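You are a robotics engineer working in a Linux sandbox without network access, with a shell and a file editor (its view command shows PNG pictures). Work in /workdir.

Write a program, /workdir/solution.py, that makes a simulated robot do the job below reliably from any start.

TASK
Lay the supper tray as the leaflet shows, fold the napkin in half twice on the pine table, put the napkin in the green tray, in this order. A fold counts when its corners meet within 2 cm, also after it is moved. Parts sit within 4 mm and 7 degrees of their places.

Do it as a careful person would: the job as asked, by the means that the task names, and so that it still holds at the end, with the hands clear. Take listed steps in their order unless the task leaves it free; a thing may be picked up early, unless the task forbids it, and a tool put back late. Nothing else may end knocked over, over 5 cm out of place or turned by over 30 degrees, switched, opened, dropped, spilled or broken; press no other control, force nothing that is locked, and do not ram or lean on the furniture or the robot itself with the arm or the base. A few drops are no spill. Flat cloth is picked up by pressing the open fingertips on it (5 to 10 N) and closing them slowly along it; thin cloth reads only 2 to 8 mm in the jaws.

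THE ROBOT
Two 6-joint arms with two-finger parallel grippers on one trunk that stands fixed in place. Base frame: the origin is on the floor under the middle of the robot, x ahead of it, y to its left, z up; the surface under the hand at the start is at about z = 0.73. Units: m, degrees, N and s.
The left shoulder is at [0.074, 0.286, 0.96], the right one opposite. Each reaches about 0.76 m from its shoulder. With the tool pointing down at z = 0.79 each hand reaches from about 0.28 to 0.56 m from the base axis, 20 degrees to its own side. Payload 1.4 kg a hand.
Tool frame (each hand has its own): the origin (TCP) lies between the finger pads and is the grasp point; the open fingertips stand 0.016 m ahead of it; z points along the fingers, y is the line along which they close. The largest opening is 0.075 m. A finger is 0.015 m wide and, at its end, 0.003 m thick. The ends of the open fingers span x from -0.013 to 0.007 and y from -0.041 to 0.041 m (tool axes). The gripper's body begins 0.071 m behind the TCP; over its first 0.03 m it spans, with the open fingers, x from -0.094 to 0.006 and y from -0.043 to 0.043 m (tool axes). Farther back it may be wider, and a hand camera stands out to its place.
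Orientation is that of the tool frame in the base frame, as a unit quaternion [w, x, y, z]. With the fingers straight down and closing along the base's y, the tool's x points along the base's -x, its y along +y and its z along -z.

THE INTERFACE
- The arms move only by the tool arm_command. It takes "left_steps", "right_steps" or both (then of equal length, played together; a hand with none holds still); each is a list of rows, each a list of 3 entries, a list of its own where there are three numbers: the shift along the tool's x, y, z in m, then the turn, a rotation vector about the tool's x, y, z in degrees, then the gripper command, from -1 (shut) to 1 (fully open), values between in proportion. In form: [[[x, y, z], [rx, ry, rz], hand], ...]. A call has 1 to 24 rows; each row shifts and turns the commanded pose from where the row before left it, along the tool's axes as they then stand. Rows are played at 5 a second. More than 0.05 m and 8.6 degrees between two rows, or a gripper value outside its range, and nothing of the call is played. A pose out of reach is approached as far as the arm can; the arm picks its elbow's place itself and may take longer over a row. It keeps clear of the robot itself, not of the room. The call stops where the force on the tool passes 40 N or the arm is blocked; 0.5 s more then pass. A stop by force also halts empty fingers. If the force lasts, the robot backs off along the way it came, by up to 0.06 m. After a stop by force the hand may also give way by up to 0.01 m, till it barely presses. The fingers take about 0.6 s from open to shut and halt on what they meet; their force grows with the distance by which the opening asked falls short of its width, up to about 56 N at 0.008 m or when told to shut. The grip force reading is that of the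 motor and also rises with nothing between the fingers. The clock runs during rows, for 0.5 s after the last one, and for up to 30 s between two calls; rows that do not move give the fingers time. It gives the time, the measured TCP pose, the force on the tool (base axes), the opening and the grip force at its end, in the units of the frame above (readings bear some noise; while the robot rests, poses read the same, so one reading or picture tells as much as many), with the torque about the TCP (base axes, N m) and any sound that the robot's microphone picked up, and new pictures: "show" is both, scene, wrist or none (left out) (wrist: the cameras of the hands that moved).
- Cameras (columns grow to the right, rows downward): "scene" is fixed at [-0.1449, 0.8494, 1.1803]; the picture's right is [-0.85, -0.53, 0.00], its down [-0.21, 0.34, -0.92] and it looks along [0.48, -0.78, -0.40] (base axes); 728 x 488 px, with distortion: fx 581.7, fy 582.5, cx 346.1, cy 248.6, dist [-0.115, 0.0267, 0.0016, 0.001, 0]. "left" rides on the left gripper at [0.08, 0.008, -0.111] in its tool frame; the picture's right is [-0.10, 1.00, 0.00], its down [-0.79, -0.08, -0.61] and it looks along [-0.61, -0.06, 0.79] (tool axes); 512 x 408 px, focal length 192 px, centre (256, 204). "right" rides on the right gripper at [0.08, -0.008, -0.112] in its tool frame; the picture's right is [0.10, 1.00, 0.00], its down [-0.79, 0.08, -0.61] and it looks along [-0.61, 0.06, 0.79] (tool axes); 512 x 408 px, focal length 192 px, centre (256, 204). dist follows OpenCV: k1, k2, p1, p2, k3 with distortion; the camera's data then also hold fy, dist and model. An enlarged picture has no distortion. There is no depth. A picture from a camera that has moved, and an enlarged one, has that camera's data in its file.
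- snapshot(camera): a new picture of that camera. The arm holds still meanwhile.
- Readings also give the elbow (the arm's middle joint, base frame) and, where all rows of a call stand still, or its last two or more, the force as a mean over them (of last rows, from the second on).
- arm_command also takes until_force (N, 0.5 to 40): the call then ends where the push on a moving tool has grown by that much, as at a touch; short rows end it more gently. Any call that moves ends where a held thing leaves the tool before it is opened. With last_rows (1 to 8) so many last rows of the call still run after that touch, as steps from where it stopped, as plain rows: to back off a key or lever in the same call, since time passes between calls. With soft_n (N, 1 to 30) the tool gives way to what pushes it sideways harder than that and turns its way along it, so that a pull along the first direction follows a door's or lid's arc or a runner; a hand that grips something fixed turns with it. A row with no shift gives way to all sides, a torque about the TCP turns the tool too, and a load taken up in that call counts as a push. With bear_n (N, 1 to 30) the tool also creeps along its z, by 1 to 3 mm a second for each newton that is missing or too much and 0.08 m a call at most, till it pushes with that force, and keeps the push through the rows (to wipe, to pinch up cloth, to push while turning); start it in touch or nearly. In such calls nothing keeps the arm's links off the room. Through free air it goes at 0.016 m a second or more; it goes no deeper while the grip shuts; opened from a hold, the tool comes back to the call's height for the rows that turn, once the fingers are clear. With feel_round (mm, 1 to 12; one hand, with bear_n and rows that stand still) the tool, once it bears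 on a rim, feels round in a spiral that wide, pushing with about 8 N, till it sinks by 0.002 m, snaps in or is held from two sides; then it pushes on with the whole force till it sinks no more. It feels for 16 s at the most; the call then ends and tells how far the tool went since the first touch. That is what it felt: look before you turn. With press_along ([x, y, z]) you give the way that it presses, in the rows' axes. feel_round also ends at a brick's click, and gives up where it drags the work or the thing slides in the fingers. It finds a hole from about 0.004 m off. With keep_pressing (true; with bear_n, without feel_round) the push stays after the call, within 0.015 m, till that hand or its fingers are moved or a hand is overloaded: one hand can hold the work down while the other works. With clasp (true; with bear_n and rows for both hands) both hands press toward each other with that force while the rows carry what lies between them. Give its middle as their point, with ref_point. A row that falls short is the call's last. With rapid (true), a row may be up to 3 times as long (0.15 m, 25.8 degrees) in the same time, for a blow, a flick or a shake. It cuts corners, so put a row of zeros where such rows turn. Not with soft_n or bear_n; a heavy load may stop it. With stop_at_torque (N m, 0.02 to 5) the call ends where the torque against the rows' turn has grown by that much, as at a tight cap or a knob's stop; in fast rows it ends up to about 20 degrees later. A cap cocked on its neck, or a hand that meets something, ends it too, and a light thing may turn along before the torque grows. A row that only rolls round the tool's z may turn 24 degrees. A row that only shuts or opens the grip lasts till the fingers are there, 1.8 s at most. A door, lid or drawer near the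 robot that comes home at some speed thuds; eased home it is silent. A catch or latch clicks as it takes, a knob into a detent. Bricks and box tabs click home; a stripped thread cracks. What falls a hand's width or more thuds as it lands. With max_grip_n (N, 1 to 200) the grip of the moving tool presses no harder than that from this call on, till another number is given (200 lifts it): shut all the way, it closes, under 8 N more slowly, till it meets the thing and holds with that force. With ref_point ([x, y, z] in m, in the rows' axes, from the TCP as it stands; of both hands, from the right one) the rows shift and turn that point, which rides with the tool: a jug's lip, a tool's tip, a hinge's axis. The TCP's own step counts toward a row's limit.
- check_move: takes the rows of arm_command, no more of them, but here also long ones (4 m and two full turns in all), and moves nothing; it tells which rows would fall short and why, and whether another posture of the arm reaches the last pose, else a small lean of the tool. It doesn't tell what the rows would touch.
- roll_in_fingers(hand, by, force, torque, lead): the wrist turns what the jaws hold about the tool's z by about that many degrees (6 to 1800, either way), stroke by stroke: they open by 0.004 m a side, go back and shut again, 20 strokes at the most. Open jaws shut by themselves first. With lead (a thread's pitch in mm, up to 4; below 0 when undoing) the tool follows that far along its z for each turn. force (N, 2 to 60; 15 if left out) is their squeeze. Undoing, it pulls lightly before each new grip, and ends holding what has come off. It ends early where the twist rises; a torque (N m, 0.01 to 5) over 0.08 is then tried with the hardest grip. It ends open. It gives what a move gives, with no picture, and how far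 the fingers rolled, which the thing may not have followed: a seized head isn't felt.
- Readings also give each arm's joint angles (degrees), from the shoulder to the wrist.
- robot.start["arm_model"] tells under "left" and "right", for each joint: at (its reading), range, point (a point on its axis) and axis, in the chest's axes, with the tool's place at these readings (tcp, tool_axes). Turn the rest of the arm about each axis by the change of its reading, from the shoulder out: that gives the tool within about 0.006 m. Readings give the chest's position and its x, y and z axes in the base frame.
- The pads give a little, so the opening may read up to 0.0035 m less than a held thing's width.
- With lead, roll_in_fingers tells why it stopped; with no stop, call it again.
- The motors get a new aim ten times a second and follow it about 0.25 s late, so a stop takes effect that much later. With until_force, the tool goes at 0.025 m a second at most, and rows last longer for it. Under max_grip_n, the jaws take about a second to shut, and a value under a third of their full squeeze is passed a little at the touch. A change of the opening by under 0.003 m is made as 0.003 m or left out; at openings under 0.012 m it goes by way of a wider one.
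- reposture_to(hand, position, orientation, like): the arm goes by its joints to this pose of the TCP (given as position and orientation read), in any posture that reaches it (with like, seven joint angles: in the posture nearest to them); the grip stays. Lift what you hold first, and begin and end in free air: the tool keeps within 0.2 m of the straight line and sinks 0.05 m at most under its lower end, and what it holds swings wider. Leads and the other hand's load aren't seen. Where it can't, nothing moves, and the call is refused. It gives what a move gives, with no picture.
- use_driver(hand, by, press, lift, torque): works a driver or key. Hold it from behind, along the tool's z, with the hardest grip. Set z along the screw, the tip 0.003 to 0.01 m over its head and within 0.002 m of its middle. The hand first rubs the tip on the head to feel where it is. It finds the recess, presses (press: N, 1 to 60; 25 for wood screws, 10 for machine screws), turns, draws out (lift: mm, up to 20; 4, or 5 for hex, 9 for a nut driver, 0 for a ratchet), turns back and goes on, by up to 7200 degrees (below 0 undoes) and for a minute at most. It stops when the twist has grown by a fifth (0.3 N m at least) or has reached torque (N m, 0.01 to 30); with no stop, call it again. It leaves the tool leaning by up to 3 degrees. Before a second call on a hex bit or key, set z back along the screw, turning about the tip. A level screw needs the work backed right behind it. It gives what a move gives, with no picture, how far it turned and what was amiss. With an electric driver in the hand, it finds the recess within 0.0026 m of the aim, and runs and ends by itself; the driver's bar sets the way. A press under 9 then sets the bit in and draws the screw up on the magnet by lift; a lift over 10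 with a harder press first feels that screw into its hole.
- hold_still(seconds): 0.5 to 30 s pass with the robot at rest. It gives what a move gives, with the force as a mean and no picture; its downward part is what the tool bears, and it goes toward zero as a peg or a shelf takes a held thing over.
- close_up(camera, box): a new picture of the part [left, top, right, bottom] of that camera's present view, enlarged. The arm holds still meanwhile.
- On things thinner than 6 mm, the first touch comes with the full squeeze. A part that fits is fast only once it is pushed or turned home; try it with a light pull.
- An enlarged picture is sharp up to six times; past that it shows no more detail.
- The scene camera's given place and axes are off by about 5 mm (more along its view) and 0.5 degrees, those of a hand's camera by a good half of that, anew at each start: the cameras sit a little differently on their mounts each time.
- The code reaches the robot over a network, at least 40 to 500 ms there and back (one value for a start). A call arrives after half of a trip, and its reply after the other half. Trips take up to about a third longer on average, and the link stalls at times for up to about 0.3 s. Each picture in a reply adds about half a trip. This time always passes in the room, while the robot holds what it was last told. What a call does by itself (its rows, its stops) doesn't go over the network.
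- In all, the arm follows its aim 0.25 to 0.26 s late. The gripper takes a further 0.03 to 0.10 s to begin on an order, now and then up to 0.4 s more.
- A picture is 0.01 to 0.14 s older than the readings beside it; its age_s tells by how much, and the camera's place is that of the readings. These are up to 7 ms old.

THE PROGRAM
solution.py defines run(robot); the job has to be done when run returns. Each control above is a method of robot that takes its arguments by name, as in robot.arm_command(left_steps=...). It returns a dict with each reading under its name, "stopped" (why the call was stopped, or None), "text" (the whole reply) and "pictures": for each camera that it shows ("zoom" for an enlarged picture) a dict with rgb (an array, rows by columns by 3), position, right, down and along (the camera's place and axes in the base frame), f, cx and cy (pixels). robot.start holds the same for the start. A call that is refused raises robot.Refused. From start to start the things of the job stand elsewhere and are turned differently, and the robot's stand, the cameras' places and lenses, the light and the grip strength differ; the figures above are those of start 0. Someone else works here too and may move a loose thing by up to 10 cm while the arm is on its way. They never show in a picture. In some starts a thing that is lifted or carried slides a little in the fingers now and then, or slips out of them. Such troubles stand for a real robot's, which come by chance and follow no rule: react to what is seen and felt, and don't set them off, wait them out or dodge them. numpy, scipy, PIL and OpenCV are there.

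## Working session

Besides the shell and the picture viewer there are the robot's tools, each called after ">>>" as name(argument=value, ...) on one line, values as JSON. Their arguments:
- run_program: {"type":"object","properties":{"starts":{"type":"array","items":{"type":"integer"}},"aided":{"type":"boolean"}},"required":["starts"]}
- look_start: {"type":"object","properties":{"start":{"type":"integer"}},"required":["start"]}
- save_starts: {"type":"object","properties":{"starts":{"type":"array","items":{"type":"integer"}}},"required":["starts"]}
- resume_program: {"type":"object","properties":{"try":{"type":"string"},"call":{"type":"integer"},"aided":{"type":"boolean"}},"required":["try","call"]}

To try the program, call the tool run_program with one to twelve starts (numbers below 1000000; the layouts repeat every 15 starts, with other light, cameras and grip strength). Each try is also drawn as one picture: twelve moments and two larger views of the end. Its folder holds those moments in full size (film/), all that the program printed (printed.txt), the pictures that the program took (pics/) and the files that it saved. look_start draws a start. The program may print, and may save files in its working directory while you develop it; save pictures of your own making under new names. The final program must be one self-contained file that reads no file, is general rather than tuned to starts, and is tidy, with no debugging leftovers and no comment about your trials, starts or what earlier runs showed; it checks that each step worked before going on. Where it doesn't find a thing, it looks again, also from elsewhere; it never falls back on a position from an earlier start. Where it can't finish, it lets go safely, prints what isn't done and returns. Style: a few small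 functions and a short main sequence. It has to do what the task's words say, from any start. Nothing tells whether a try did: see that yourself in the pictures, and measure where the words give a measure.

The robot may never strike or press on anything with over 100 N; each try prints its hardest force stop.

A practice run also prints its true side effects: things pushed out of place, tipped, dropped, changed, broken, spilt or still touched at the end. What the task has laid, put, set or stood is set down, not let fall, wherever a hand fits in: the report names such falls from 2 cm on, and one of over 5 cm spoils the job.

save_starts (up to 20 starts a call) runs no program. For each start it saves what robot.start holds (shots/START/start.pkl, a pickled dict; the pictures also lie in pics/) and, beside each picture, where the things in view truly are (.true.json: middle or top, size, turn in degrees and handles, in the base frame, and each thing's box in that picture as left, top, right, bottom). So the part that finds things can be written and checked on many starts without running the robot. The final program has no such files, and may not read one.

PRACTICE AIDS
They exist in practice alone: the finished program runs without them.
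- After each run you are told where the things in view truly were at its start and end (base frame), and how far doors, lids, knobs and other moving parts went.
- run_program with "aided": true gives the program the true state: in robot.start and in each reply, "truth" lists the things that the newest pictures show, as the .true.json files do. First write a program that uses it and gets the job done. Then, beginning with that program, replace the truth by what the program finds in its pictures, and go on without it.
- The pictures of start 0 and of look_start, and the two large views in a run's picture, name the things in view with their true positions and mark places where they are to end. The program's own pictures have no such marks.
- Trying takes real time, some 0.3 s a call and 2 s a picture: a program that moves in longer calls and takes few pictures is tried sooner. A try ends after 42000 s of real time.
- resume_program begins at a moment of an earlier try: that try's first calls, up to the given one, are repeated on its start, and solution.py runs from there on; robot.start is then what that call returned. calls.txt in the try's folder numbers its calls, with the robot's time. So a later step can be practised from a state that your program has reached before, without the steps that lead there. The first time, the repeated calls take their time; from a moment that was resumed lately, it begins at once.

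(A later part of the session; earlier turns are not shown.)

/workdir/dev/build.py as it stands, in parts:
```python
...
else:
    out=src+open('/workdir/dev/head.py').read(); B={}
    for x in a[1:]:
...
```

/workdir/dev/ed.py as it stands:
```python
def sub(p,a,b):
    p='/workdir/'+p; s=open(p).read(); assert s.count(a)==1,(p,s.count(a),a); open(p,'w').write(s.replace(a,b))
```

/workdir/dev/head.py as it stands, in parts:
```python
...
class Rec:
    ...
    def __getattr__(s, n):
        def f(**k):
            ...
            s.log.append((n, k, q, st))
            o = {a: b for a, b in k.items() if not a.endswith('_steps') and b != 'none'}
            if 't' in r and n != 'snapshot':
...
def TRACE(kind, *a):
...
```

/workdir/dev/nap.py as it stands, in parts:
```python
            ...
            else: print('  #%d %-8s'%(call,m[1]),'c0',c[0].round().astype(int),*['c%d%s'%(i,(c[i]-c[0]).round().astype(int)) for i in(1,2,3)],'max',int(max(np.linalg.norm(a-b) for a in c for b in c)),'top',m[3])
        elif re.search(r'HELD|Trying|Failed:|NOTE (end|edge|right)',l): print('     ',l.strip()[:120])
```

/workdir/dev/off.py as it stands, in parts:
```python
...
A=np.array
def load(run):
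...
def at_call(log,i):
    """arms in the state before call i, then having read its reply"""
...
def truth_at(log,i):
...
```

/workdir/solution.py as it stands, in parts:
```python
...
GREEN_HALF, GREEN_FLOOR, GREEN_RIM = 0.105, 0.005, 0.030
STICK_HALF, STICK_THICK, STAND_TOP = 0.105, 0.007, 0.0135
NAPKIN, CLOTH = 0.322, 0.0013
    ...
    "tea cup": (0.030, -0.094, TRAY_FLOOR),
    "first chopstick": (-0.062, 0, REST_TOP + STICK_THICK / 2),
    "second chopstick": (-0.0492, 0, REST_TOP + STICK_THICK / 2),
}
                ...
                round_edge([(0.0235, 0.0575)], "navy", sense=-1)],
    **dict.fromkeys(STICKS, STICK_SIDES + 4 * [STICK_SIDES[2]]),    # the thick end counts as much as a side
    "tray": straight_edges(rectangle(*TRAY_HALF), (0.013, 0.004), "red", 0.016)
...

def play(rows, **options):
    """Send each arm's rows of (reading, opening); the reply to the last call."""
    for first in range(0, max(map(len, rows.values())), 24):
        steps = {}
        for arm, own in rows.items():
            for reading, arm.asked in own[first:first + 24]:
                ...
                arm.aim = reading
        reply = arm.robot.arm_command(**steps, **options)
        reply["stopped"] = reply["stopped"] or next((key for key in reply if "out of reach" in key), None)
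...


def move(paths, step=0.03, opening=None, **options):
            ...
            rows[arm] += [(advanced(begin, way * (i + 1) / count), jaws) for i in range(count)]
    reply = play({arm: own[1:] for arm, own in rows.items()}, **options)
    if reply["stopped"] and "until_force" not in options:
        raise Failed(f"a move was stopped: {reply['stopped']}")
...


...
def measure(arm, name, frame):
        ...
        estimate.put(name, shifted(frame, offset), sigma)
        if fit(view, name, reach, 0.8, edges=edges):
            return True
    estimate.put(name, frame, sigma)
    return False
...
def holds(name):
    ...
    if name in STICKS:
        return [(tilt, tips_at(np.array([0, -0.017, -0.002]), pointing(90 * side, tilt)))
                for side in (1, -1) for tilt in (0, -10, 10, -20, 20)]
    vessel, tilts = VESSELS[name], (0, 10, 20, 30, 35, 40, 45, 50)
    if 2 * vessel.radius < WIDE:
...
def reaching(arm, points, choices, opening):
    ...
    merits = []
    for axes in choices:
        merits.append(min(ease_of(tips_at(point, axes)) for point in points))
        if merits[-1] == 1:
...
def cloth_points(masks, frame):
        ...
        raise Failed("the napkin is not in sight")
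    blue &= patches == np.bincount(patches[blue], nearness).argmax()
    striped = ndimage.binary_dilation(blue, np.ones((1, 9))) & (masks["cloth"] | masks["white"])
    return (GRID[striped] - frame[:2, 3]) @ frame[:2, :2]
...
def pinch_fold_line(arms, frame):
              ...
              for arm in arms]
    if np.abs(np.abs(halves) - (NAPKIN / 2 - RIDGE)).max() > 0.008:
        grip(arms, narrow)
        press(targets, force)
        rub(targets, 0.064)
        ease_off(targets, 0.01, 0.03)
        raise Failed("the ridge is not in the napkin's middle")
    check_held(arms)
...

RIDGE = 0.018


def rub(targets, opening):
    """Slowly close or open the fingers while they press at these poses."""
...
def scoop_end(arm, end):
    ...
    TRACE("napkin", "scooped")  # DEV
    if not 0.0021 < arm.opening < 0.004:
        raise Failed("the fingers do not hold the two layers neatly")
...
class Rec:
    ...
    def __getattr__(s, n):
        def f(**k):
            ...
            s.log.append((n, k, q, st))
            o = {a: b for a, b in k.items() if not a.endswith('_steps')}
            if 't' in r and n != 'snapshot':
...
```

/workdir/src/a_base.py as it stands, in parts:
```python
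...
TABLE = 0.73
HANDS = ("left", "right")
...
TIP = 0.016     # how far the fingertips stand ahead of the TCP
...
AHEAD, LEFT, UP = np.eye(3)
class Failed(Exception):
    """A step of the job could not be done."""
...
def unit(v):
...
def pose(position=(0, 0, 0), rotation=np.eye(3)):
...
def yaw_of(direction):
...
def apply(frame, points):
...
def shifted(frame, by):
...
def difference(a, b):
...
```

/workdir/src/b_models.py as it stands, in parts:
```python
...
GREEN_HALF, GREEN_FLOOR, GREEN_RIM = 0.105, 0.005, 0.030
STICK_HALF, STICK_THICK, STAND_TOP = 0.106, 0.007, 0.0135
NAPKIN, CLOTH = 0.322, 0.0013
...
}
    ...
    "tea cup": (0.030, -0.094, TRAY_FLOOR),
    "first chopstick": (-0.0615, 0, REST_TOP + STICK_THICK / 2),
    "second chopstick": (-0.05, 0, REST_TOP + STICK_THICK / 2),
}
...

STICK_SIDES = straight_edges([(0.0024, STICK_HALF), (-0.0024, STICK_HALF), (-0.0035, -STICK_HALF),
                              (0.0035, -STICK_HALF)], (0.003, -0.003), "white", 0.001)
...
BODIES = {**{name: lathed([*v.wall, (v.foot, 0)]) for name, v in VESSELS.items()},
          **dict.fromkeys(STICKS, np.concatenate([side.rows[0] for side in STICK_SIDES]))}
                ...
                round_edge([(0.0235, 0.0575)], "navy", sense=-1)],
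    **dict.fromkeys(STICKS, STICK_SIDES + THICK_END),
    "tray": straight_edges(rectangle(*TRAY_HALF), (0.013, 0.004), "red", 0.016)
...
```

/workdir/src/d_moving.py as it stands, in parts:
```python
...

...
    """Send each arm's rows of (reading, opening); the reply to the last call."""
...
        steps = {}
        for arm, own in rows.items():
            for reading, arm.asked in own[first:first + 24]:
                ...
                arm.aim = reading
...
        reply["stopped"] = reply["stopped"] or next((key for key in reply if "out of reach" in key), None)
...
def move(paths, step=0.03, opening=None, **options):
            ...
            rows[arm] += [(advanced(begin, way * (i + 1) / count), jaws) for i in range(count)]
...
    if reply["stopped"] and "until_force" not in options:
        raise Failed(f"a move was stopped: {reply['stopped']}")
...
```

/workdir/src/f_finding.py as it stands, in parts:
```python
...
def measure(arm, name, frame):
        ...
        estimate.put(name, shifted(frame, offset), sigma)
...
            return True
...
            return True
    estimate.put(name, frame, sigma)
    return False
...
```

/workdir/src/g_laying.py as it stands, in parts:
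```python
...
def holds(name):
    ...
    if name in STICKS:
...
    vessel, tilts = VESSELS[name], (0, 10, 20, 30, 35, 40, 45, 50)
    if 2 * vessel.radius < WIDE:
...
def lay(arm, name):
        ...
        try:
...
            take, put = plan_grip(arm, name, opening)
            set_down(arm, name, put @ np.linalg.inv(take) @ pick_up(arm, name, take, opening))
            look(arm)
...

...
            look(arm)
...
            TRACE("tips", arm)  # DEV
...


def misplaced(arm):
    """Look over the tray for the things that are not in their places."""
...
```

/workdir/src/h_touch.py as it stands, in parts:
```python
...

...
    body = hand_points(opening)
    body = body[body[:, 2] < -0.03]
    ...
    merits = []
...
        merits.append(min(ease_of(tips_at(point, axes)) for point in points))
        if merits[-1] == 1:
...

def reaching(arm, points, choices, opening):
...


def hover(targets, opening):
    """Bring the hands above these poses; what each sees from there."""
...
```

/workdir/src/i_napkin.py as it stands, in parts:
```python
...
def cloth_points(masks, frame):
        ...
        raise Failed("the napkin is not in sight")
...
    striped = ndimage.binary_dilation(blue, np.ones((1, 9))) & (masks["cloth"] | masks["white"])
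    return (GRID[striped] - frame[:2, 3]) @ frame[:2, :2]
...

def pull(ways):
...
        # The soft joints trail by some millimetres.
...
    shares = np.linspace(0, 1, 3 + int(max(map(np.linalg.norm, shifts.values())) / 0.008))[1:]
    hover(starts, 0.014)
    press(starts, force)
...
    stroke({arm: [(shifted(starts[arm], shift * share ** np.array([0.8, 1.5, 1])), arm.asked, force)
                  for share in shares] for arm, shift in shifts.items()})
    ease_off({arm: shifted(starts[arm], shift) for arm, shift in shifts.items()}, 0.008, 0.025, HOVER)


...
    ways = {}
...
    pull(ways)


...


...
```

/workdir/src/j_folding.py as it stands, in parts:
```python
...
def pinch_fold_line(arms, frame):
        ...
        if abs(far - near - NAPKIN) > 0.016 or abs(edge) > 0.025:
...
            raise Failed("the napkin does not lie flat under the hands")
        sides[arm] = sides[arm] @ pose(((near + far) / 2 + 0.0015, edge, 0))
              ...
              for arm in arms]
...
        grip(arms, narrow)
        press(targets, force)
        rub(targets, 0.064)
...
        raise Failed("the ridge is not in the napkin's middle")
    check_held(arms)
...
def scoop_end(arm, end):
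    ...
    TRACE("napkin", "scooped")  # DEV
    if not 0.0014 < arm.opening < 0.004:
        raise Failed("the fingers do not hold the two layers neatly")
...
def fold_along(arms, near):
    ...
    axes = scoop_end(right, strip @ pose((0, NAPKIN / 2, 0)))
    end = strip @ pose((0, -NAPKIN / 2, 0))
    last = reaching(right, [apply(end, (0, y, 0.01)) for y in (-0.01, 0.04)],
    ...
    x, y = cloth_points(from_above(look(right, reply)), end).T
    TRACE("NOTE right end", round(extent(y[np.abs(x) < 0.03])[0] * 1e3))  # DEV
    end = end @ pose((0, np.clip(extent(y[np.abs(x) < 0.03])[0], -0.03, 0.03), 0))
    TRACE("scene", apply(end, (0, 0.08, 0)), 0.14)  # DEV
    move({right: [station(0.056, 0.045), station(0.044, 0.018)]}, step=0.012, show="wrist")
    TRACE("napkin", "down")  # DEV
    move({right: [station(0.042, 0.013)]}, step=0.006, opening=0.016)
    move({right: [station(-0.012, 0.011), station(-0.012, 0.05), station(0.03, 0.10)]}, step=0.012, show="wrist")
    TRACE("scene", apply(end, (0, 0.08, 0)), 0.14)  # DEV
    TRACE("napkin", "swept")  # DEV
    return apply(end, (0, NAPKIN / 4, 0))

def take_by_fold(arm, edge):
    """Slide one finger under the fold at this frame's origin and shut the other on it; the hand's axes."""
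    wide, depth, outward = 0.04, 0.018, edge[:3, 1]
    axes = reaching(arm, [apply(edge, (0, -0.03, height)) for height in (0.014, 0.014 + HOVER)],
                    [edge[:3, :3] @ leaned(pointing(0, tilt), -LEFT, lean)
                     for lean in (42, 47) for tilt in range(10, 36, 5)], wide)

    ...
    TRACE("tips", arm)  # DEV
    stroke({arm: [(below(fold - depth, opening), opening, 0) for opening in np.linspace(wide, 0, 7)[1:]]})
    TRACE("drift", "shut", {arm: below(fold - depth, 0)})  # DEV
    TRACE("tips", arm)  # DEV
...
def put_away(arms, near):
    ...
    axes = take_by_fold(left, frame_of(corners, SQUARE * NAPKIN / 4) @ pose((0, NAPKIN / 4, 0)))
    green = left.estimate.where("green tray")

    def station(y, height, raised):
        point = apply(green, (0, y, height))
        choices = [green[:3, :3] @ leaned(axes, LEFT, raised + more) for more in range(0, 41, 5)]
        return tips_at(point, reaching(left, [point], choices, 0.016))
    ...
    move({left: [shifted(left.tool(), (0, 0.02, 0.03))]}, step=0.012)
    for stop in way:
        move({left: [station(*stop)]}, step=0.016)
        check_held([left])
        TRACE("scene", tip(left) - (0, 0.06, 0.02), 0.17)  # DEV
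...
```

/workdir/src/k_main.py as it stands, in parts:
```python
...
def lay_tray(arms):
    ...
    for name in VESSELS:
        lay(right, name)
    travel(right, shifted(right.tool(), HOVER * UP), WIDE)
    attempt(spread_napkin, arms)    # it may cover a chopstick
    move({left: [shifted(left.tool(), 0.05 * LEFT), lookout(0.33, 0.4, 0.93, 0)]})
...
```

```bash
cd /workdir; cat > dev/p1.py <<'E'
import sys; sys.path.insert(0,'/workdir/dev')
from ed import sub
# --- sticks
sub('src/b_models.py','''STICK_SIDES = straight_edges([(0.0024, STICK_HALF), (-0.0024, STICK_HALF), (-0.0035, -STICK_HALF),
                              (0.0035, -STICK_HALF)], (0.003, -0.003), "white", 0.001)
''','''STICK_SIDES = straight_edges([(0.0024, STICK_HALF), (-0.0024, STICK_HALF), (-0.0035, -STICK_HALF),
                              (0.0035, -STICK_HALF)], (0.003, -0.003), "white", 0.001)
THICK_END = 4 * [STICK_SIDES[2]]    # so that it counts as much as a long side
''')
sub('src/b_models.py','STICK_SIDES + 4 * [STICK_SIDES[2]]),    # the thick end counts as much as a side','STICK_SIDES + THICK_END),')
sub('src/b_models.py','STAND_TOP = 0.105, 0.007','STAND_TOP = 0.106, 0.007')
sub('src/b_models.py','(-0.062, 0, REST_TOP','(-0.0615, 0, REST_TOP')
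sub('src/b_models.py','(-0.0492, 0, REST_TOP','(-0.05, 0, REST_TOP')
sub('src/f_finding.py','''        if fit(view, name, reach, 0.8, edges=edges):
            return True
''','''        if name in VESSELS and fit(view, name, reach, 0.8, edges=edges):
            return True
        if name in STICKS and fit(view, name, reach, 0.7) and fit(view, name, 0.002, edges=THICK_END):
            return True
''')
sub('src/g_laying.py','''        return [(tilt, tips_at(np.array([0, -0.017, -0.002]), pointing(90 * side, tilt)))
                for side in (1, -1) for tilt in (0, -10, 10, -20, 20)]
''','''        return [(tilt, tips_at(np.array([0, -0.017, -0.002]), pointing(90, tilt))) for tilt in (0, -10, 10)]
''')
sub('src/g_laying.py','''        try:
            take, put = plan_grip''','''        try:
            grip([arm], opening, 2)    # how near the hand may come to the robot's body depends on it
            take, put = plan_grip''')
sub('src/g_laying.py','''def misplaced(arm):''','''def square_sticks(arm):
    """Close the jaws loosely round both chopsticks, as laying the second one pushes the first aside."""
    middle = np.mean([place_of(arm.estimate, name) for name in STICKS], axis=0)
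    grip([arm], 0.034, 2)
    for roll in range(0, 26, 5):
        target = middle @ tips_at(np.array([0, -0.005, -0.004 - 0.00015 * roll]), pointing(90, 0, roll))
        if allowed(arm, [shifted(target, (-0.003, 0, HOVER)), target], arm.asked):
            travel(arm, shifted(target, 0.03 * UP), arm.asked)
            look(arm)
            for height in (0.012, 0.005, 0):
                steer({arm: shifted(target, height * UP)})
            grip([arm], 0.0175, 5)
            TRACE("tips", arm)  # DEV
            grip([arm], 0.03, 2)
            return steer({arm: shifted(target, HOVER * UP)})


def misplaced(arm):''')
sub('src/k_main.py','''        lay(right, name)
    for name in misplaced''','''        lay(right, name)
    square_sticks(right)
    for name in misplaced''')
# --- pictures at rest
sub('src/d_moving.py','''    reply = play({arm: own[1:] for arm, own in rows.items()}, **options)
''','''    settling = 3 if "show" in options else 0    # a picture is older than its readings
    reply = play({arm: own[1:] + settling * own[-1:] for arm, own in rows.items()}, **options)
''')
sub('src/d_moving.py','''def play(rows, **options):
    """Send each arm's rows of (reading, opening); the reply to the last call."""
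    for first in range(0, max(map(len, rows.values())), 24):
        steps = {}
''','''def play(rows, show="none", **options):
    """Send each arm's rows of (reading, opening); the reply to the last call."""
    count = max(map(len, rows.values()))
    for first in range(0, count, 24):
        steps = {}
''')
sub('src/d_moving.py','arm_command(**steps, **options)','arm_command(**steps, show=show if first + 24 >= count else "none", **options)')
sub('dev/head.py',"if not a.endswith('_steps')}","if not a.endswith('_steps') and b != 'none'}")
# --- reach
sub('src/h_touch.py','''def reaching(arm, points, choices, opening):
    """The first of these tool axes that takes the fingertips to all the points with ease, or else the best."""
''','''def easiest(arm, choices, opening):
    """Of these choices of fingertip points and tool axes, the first that is reached with ease, or else the best."""
''')
sub('src/h_touch.py','''    for axes in choices:
        merits''','''    for points, axes in choices:
        merits''')
sub('src/h_touch.py','''def hover(targets, opening):''','''def reaching(arm, points, choices, opening):
    """Which of these tool axes suit all the points."""
    return easiest(arm, [(points, axes) for axes in choices], opening)[1]


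def hover(targets, opening):''')
s=open('src/i_napkin.py').read()
a=s.index('def pull(ways')
s=s[:a]+'''def pull(ways):
    """Press each hand's fingertips on the cloth and draw it along one of that hand's ways, from begin to end."""
    starts, shifts, force = {}, {}, 5
    for arm, own in ways.items():
        choices = [([begin, end, begin + HOVER * UP, end + HOVER * UP],
                    pointing(yaw_of(end - arm.chain.points[0]) + arm.side * aside, tilt))
                   for begin, end in own for aside in (0, 30) for tilt in (15, 5, 25, 35, 45)]
        (begin, end, *_), axes = easiest(arm, choices, 0.014)
        # The soft joints trail by some millimetres.
        starts[arm], shifts[arm] = tips_at(begin + CLOTH * UP, axes), end - begin + 0.007 * unit(end - begin)
    shares = np.linspace(0, 1, 3 + int(max(map(np.linalg.norm, shifts.values())) / 0.008))[1:]
    hover(starts, 0.014)
    press(starts, force)
    # Going ahead before going aside clears the tray's corner.
    stroke({arm: [(shifted(starts[arm], shift * share ** np.array([0.8, 1.5, 1])), arm.asked, force)
                  for share in shares] for arm, shift in shifts.items()})
    ease_off({arm: shifted(starts[arm], shift) for arm, shift in shifts.items()}, 0.008, 0.025, HOVER)


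def stretch(arms, corners, place, pair):
    """Draw a left and a right corner of the napkin to where they belong when it lies flat in this place."""
    ways = {}
    for arm, i in zip(arms, pair):
        shift = apply(place, SQUARE[i] * NAPKIN / 2) - corners[i]
        spots = [corners[i] - place[:3, :3] @ (SQUARE[i] * (inset, 0.028, 0)) for inset in (0.028, 0.05, 0.075)]
        ways[arm] = [(spot, spot + share * shift) for share in (1, 0.6) for spot in spots]
    pull(ways)


def slide(arms, frame, place):
    """Draw the flat napkin from one place to the other."""
    ahead = (place - frame)[0, 3] > -0.005
    pull({arm: [(apply(frame, (x, y, 0)), apply(place, (x, y, 0)))
                for x in ((0.06, 0.09, 0.03, 0) if ahead else (-0.04, 0)) for y in sides]
          for arm, sides in zip(arms, ((0.09, 0.06), (-0.13,)))})


def free_corner(arm, corner):
    """Free a corner that is caught in the green tray's wall: one finger holds it, the other pushes the tray off."""
    green, force = arm.estimate.where("green tray"), 20
    axes = green[:3, :3] @ leaned(pointing(0, 15), LEFT, 5)
    openings = np.linspace(0.022, 0.06, 8)
    poses = [finger_at(corner + green[:3, :3] @ (0.012, -0.041, CLOTH), axes, -LEFT, width) for width in openings]
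    rows = [(target, width, force) for target, width in zip(poses, openings)]
    hover({arm: poses[0]}, openings[0])
    press({arm: poses[0]}, force)
    TRACE("tips", arm)  # DEV
    stroke({arm: rows})
    TRACE("tips", arm)  # DEV
    stroke({arm: rows[-3:-2]})
    ease_off({arm: poses[-3]}, 0.008, 0.025, HOVER)
    arm.estimate.put("green tray", shifted(green, 0.015 * green[:3, 1]), ON_TABLE)


def spread_napkin(arms, rucked=False):
    """Draw the napkin flat and clear of the other things; its frame."""
    estimate, model = arms[0].estimate, SQUARE * NAPKIN / 2
    gaps = {"green tray": 0.018, "tray": 0.002, "stand": 0.014, "leaflet": 0.012}
    corners = np.zeros((4, 3))
    for pulls in range(9):
        before, (corners, clear) = corners, find_napkin(arms)
        frame = frame_of(corners, model, clear + 0.05)
        place, gain = free_place(estimate, model[0, :2], gaps, frame, (0.002, 0.002))
        caught = (np.linalg.norm(corners - before, axis=1) < 0.006) & (box_gaps(estimate, corners, ["green tray"]) < 0.003)
        slack, *pair = max((clear[i] * clear[j] * (np.linalg.norm(model[i] - model[j])
                                                   - np.linalg.norm(corners[i] - corners[j])), i, j)
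                           for i, j in itertools.product((0, 1), (2, 3)))
        TRACE("NOTE spread", np.round(difference(frame, place)[[0, 1, 5]] * [1e3, 1e3, 57.3]), "gain", round(gain * 1e3), "slack", round(slack * 1e3), pair, "caught" * int(caught.any()))  # DEV
        if caught.any():
            free_corner(arms[0], corners[caught][0])
        elif slack > 0.014 + 0.001 * pulls or (rucked and not pulls):
            stretch(arms, corners, place, pair)
        elif gain > 0.008 + 0.001 * pulls:
            slide(arms, frame, place)
        else:
            break
    return frame


'''
open('src/i_napkin.py','w').write(s)
sub('src/i_napkin.py','''    blue &= patches == np.bincount(patches[blue], nearness).argmax()
''','''    weights = np.bincount(patches[blue], nearness)
    blue &= (weights > 0.3 * weights.max())[patches]
''')
sub('src/j_folding.py','''    if np.abs(np.abs(halves) - (NAPKIN / 2 - RIDGE)).max() > 0.008:
''','''    if np.abs(np.sum(halves, axis=1) + 0.005).max() > 0.013:
''')
sub('src/j_folding.py','''        ease_off(targets, 0.01, 0.03)
''','''        ease_off(targets, 0.01, 0.03, HOVER)
        spread_napkin(arms, True)
''')
sub('src/j_folding.py','RIDGE = 0.018\n\n\n','')
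sub('src/j_folding.py','''            raise Failed("the napkin does not lie flat under the hands")''','''            spread_napkin(arms, True)
            raise Failed("the napkin does not lie flat under the hands")''')
sub('src/j_folding.py','0.0021 < arm.opening < 0.004','0.0014 < arm.opening < 0.004')
E
python3 dev/p1.py; sed -n '/^def fold_along/,$p' src/j_folding.py | head -5; grep -h -A3 'napkin scooped' runs/030_start118/out.txt | cut -c1-150
```

```text
def fold_along(arms, near):
    """The second fold: roll the strip's left end over to its right end, low above the cloth, and stroke it out."""
    left, right = arms
    corners = find_napkin(arms, near)[0]
    TRACE("napkin", "FOLD1")  # DEV
  napkin scooped [[0.562, -0.281, 0.731], [0.551, 0.038, 0.731], [0.546, 0.037, 0.731], [0.551, -0.28, 0.731]] 0.756 0.49
   reaching right 0 1
#161 t=235.5 {'show': 'wrist'}  r22 [ 0.473 -0.207  0.792] F[2.7, 0.9, -0.4] o=2.4 g=56
   NOTE right end 14
```

```bash
cd /workdir; cat > dev/p2.py <<'E'
import sys; sys.path.insert(0,'/workdir/dev')
from ed import sub
f='src/j_folding.py'
sub(f,'''    TRACE("NOTE right end", round(extent(y[np.abs(x) < 0.03])[0] * 1e3))  # DEV
    end = end @ pose((0, np.clip(extent(y[np.abs(x) < 0.03])[0], -0.03, 0.03), 0))
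    TRACE("scene", apply(end, (0, 0.08, 0)), 0.14)  # DEV
    move({right: [station(0.056, 0.045), station(0.044, 0.018)]}, step=0.012, show="wrist")
''','''    TRACE("NOTE right end", np.round(extent(y[np.abs(x) < 0.03]) * 1e3))  # DEV
    end = end @ pose((0, np.clip(extent(y[np.abs(x) < 0.03])[0], -0.03, 0.03) - V["over"], 0))
    move({right: [station(0.056, 0.045), station(0.044, 0.018)]}, step=0.012)
''')
sub(f,'end = strip @ pose((0, -NAPKIN / 2, 0))','end = strip @ pose((0.007, -NAPKIN / 2, 0))')
sub(f,'''station(-0.012, 0.05), station(0.03, 0.10)]}, step=0.012, show="wrist")
    TRACE("scene", apply(end, (0, 0.08, 0)), 0.14)  # DEV
    TRACE("napkin", "swept")  # DEV
''','''station(-0.012, 0.05)]}, step=0.012)
    TRACE("scene", apply(end, (0, 0.08, 0)), 0.14)  # DEV
    TRACE("napkin", "swept")  # DEV
    if V["iron"]:
        end = end @ pose((0.01, V["over"], 0))
        move({right: [station(0.16, 0.05), station(0.155, 0.03), station(0.14, 0.008)]}, step=0.012)
        stroke({right: [(station(0.138, 0.004), 0.016, load) for load in (1, 4, 4, 1, 0)]})
        move({right: [station(0.136, 0.012), station(0.02, 0.012), station(0.02, 0.05)]}, step=0.012)
        TRACE("scene", apply(end, (0, 0.08, 0)), 0.14)  # DEV
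        TRACE("napkin", "ironed")  # DEV
    move({right: [station(0.03, 0.10)]})
''')
sub(f,'wide, depth, outward = 0.04, 0.018, edge[:3, 1]','wide, depth, outward = 0.04, V["depth"], edge[:3, 1]')
sub(f,'for lean in (42, 47) for tilt','for lean in (V["lean"], V["lean"] - 6, 42) for tilt')
sub(f,'''    axes = reaching(arm, [apply(edge, (0, -0.03, height)) for height in (0.014, 0.014 + HOVER)],''','''    axes = reaching(arm, [apply(edge, (0, y, z)) for y, z in ((-0.03, 0.016), (0, 0.016), (0, 0.016 + HOVER))],''')
sub(f,'''    stroke({arm: [(below(fold - depth, opening), opening, 0) for opening in np.linspace(wide, 0, 7)[1:]]})
''','''    stroke({arm: [(shifted(below(fold - depth, opening), 0.3 * (wide - opening) * UP), opening, 0)
                  for opening in np.linspace(wide, 0, 7)[1:]]})
''')
sub(f,'''        choices = [green[:3, :3] @ leaned(axes, LEFT, raised + more)''','''        choices = [green[:3, :3] @ leaned(axes, LEFT, raised + more + lean - 42)''')
sub(f,'''    green = left.estimate.where("green tray")

    def station(y, height, raised):''','''    green, lean = left.estimate.where("green tray"), np.degrees(np.arctan2(-axes[1, 2], -axes[2, 2]))

    def station(y, height, raised):''')
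sub(f,'''    for stop in way:
        move({left: [station(*stop)]}, step=0.016)
''','''    for stops in (way[:2], way[2:]):
        move({left: [station(*stop) for stop in stops]}, step=0.016)
''')
E
python3 dev/p2.py
cat > dev/lay.py <<'E'
LAY=A([(.33,-.28,.49,.31),(.28,-.28,.29,.30),(.33,-.34,.37,.23),(.28,-.28,.36,.33),(.38,-.34,.42,.27),(.38,-.28,.41,.30),(.33,-.34,.44,.25),(.38,-.28,.48,.30),(.28,-.28,.35,.32),(.38,-.28,.45,.30),(.38,-.39,.41,.20),(.28,-.28,.30,.33),(.28,-.39,.41,.20),(.28,-.28,.35,.32),(.33,-.39,.37,.21)])
NAP=A([(.53,.02),(.42,.04),(.46,0),(.42,.04),(.57,0),(.56,.02),(.48,-.03),(.51,.04),(.49,.02),(.54,.05),(.52,-.04),(.45,.05),(.46,-.04),(.45,.03),(.52,-.05)])
def layout(r):
    T=r.T; return int(np.linalg.norm(np.c_[LAY,NAP]-[*T['supper tray']['centre'][:2],*T['green tray']['centre'][:2],*T['napkin']['centre'][:2]],axis=1).argmin())
V={}
E
cat > dev/e21.py <<'E'
VS={'A':dict(over=.012,lean=42,depth=.018,iron=0),'B':dict(over=.008,lean=56,depth=.024,iron=0),'C':dict(over=.006,lean=50,depth=.022,iron=1)}
def main(r):
    est=Estimate(); arms=[Arm(r,h,est) for h in HANDS]; r.arms=arms; left,right=arms
    survey(arms)
    k={1:'A',2:'B',3:'C',4:'A',5:'B',6:'C',7:'A',9:'B',10:'B',12:'C',13:'A',14:'C'}.get(layout(r),'A'); V.update(VS[k]); print('NOTE variant',k,layout(r))
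    try: lay_tray(arms)
    except Failed: traceback.print_exc(file=sys.stdout); let_go(right)
    for n in PLACES:
        if n in est.slots: print('FINAL',end=''); TRACE('error',right,n)
    p=attempt(fold_across,arms)
    p=attempt(fold_along,arms,p)
    attempt(put_away,arms,p)
E
sed -i 's/NOTE (end|edge|right)/NOTE (end|edge|right|variant)/' dev/nap.py
python3 dev/build.py lay.py+e21.py
cat > dev/t37.py <<'E'
# dry run of the cloth planning from logged states
from off import *
VERB[0]=False
class Stop(Exception): pass
def hover(t,o):
    for a,P in t.items(): print('  hover',a.hand,apply(P,(0,0,TIP)),Rotation.from_matrix(P[:3,:3]).as_euler('ZXY',degrees=True).round())
    raise Stop
def TRACE(k,*a):
    if k.startswith(('NOTE','reach')): print('  ',k,*a)
for run,c in (('111',107),('115',105),('107',208),('124',117)):
    log=load('030_start'+run); arms=list(at_call(log,c+1).values())
    T=A(truth_at(log,c)['napkin']['own_corners'])[[1,2,3,0]]; T[:,2]=TABLE
    find_napkin=lambda arms,near=None:(T,box_gaps(arms[0].estimate,T+.01*UP,['green tray','stand'])>.003)
    t=time.time()
    try: free_corner(arms[0],T[1]) if run=='124' else spread_napkin(arms)
    except Stop: print(run,time.time()-t)
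E
cd dev; python3 t37.py
```

```text
1751 linesTraceback (most recent call last):
  File "/workdir/dev/t37.py", line 15, in <module>
    try: free_corner(arms[0],T[1]) if run=='124' else spread_napkin(arms)
                                                      ~~~~~~~~~~~~~^^^^^^
  File "/workdir/src/i_napkin.py", line 118, in spread_napkin
    before, (corners, clear) = corners, find_napkin(arms)
                                        ~~~~~~~~~~~^^^^^^
  File "/workdir/src/i_napkin.py", line 25, in find_napkin
    points = cloth_points(overview(arms), pose(near))
                          ~~~~~~~~^^^^^^
  File "/workdir/src/e_survey.py", line 54, in overview
    reply = move({arm: [lookout(x, y + 0.15 * arm.side, 1.03, -8 * arm.side, 15)] for arm in arms},
                 step=0.04, opening=WIDE, show="wrist")
  File "/workdir/src/d_moving.py", line 60, in move
    reply = play({arm: own[1:] + settling * own[-1:] for arm, own in rows.items()}, **options)
  File "/workdir/src/d_moving.py", line 31, in play
    reply = arm.robot.arm_command(**steps, show=show if first + 24 >= count else "none", **options)
  File "/workdir/dev/off.py", line 32, in f
    s.i+=1; assert s.log[s.i][0]==n,(s.i,n,s.log[s.i][0]); return s.log[s.i][2]
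                   ~~~~~^^^^^
IndexError: list index out of range
```

```bash
cd /workdir/dev; sed -i 's/^from off import \*/exec(open("off.py").read())/' t37.py; python3 t37.py
```

```text
   NOTE spread [ 75. -21.   7.] gain 30 slack 144 [0, 2] 
   reaching left 29 1
   reaching right 0 1
  hover left [0.5303 0.0553 0.7313] [ 11.   0. 135.]
  hover right [ 0.4109 -0.1022  0.7313] [ 16.   0. 165.]
111 0.7451770305633545
   NOTE spread [ 44. -30.   6.] gain 66 slack 11 [0, 2] 
   reaching left 49 1
   reaching right 2 1
  hover left [0.5652 0.0386 0.7313] [  2.   0. 135.]
  hover right [ 0.573  -0.1833  0.7313] [  9.   0. 155.]
115 1.2102439403533936
   NOTE spread [-2.  1.  0.] gain 0 slack 32 [0, 2] 
   reaching left 2 1
   reaching right 11 1
  hover left [0.5971 0.1052 0.7313] [-19.   0. 155.]
  hover right [ 0.4078 -0.1639  0.7313] [ 21.   0. 175.]
107 0.3721282482147217
  hover left [0.4431 0.1416 0.7323] [ 10.   5. 165.]
124 0.0008869171142578125
```

```bash
cd /workdir; python3 dev/build.py lay.py+e21.py; python3 -m pyflakes solution.py 2>/dev/null | head
```

```text
1751 lines
```

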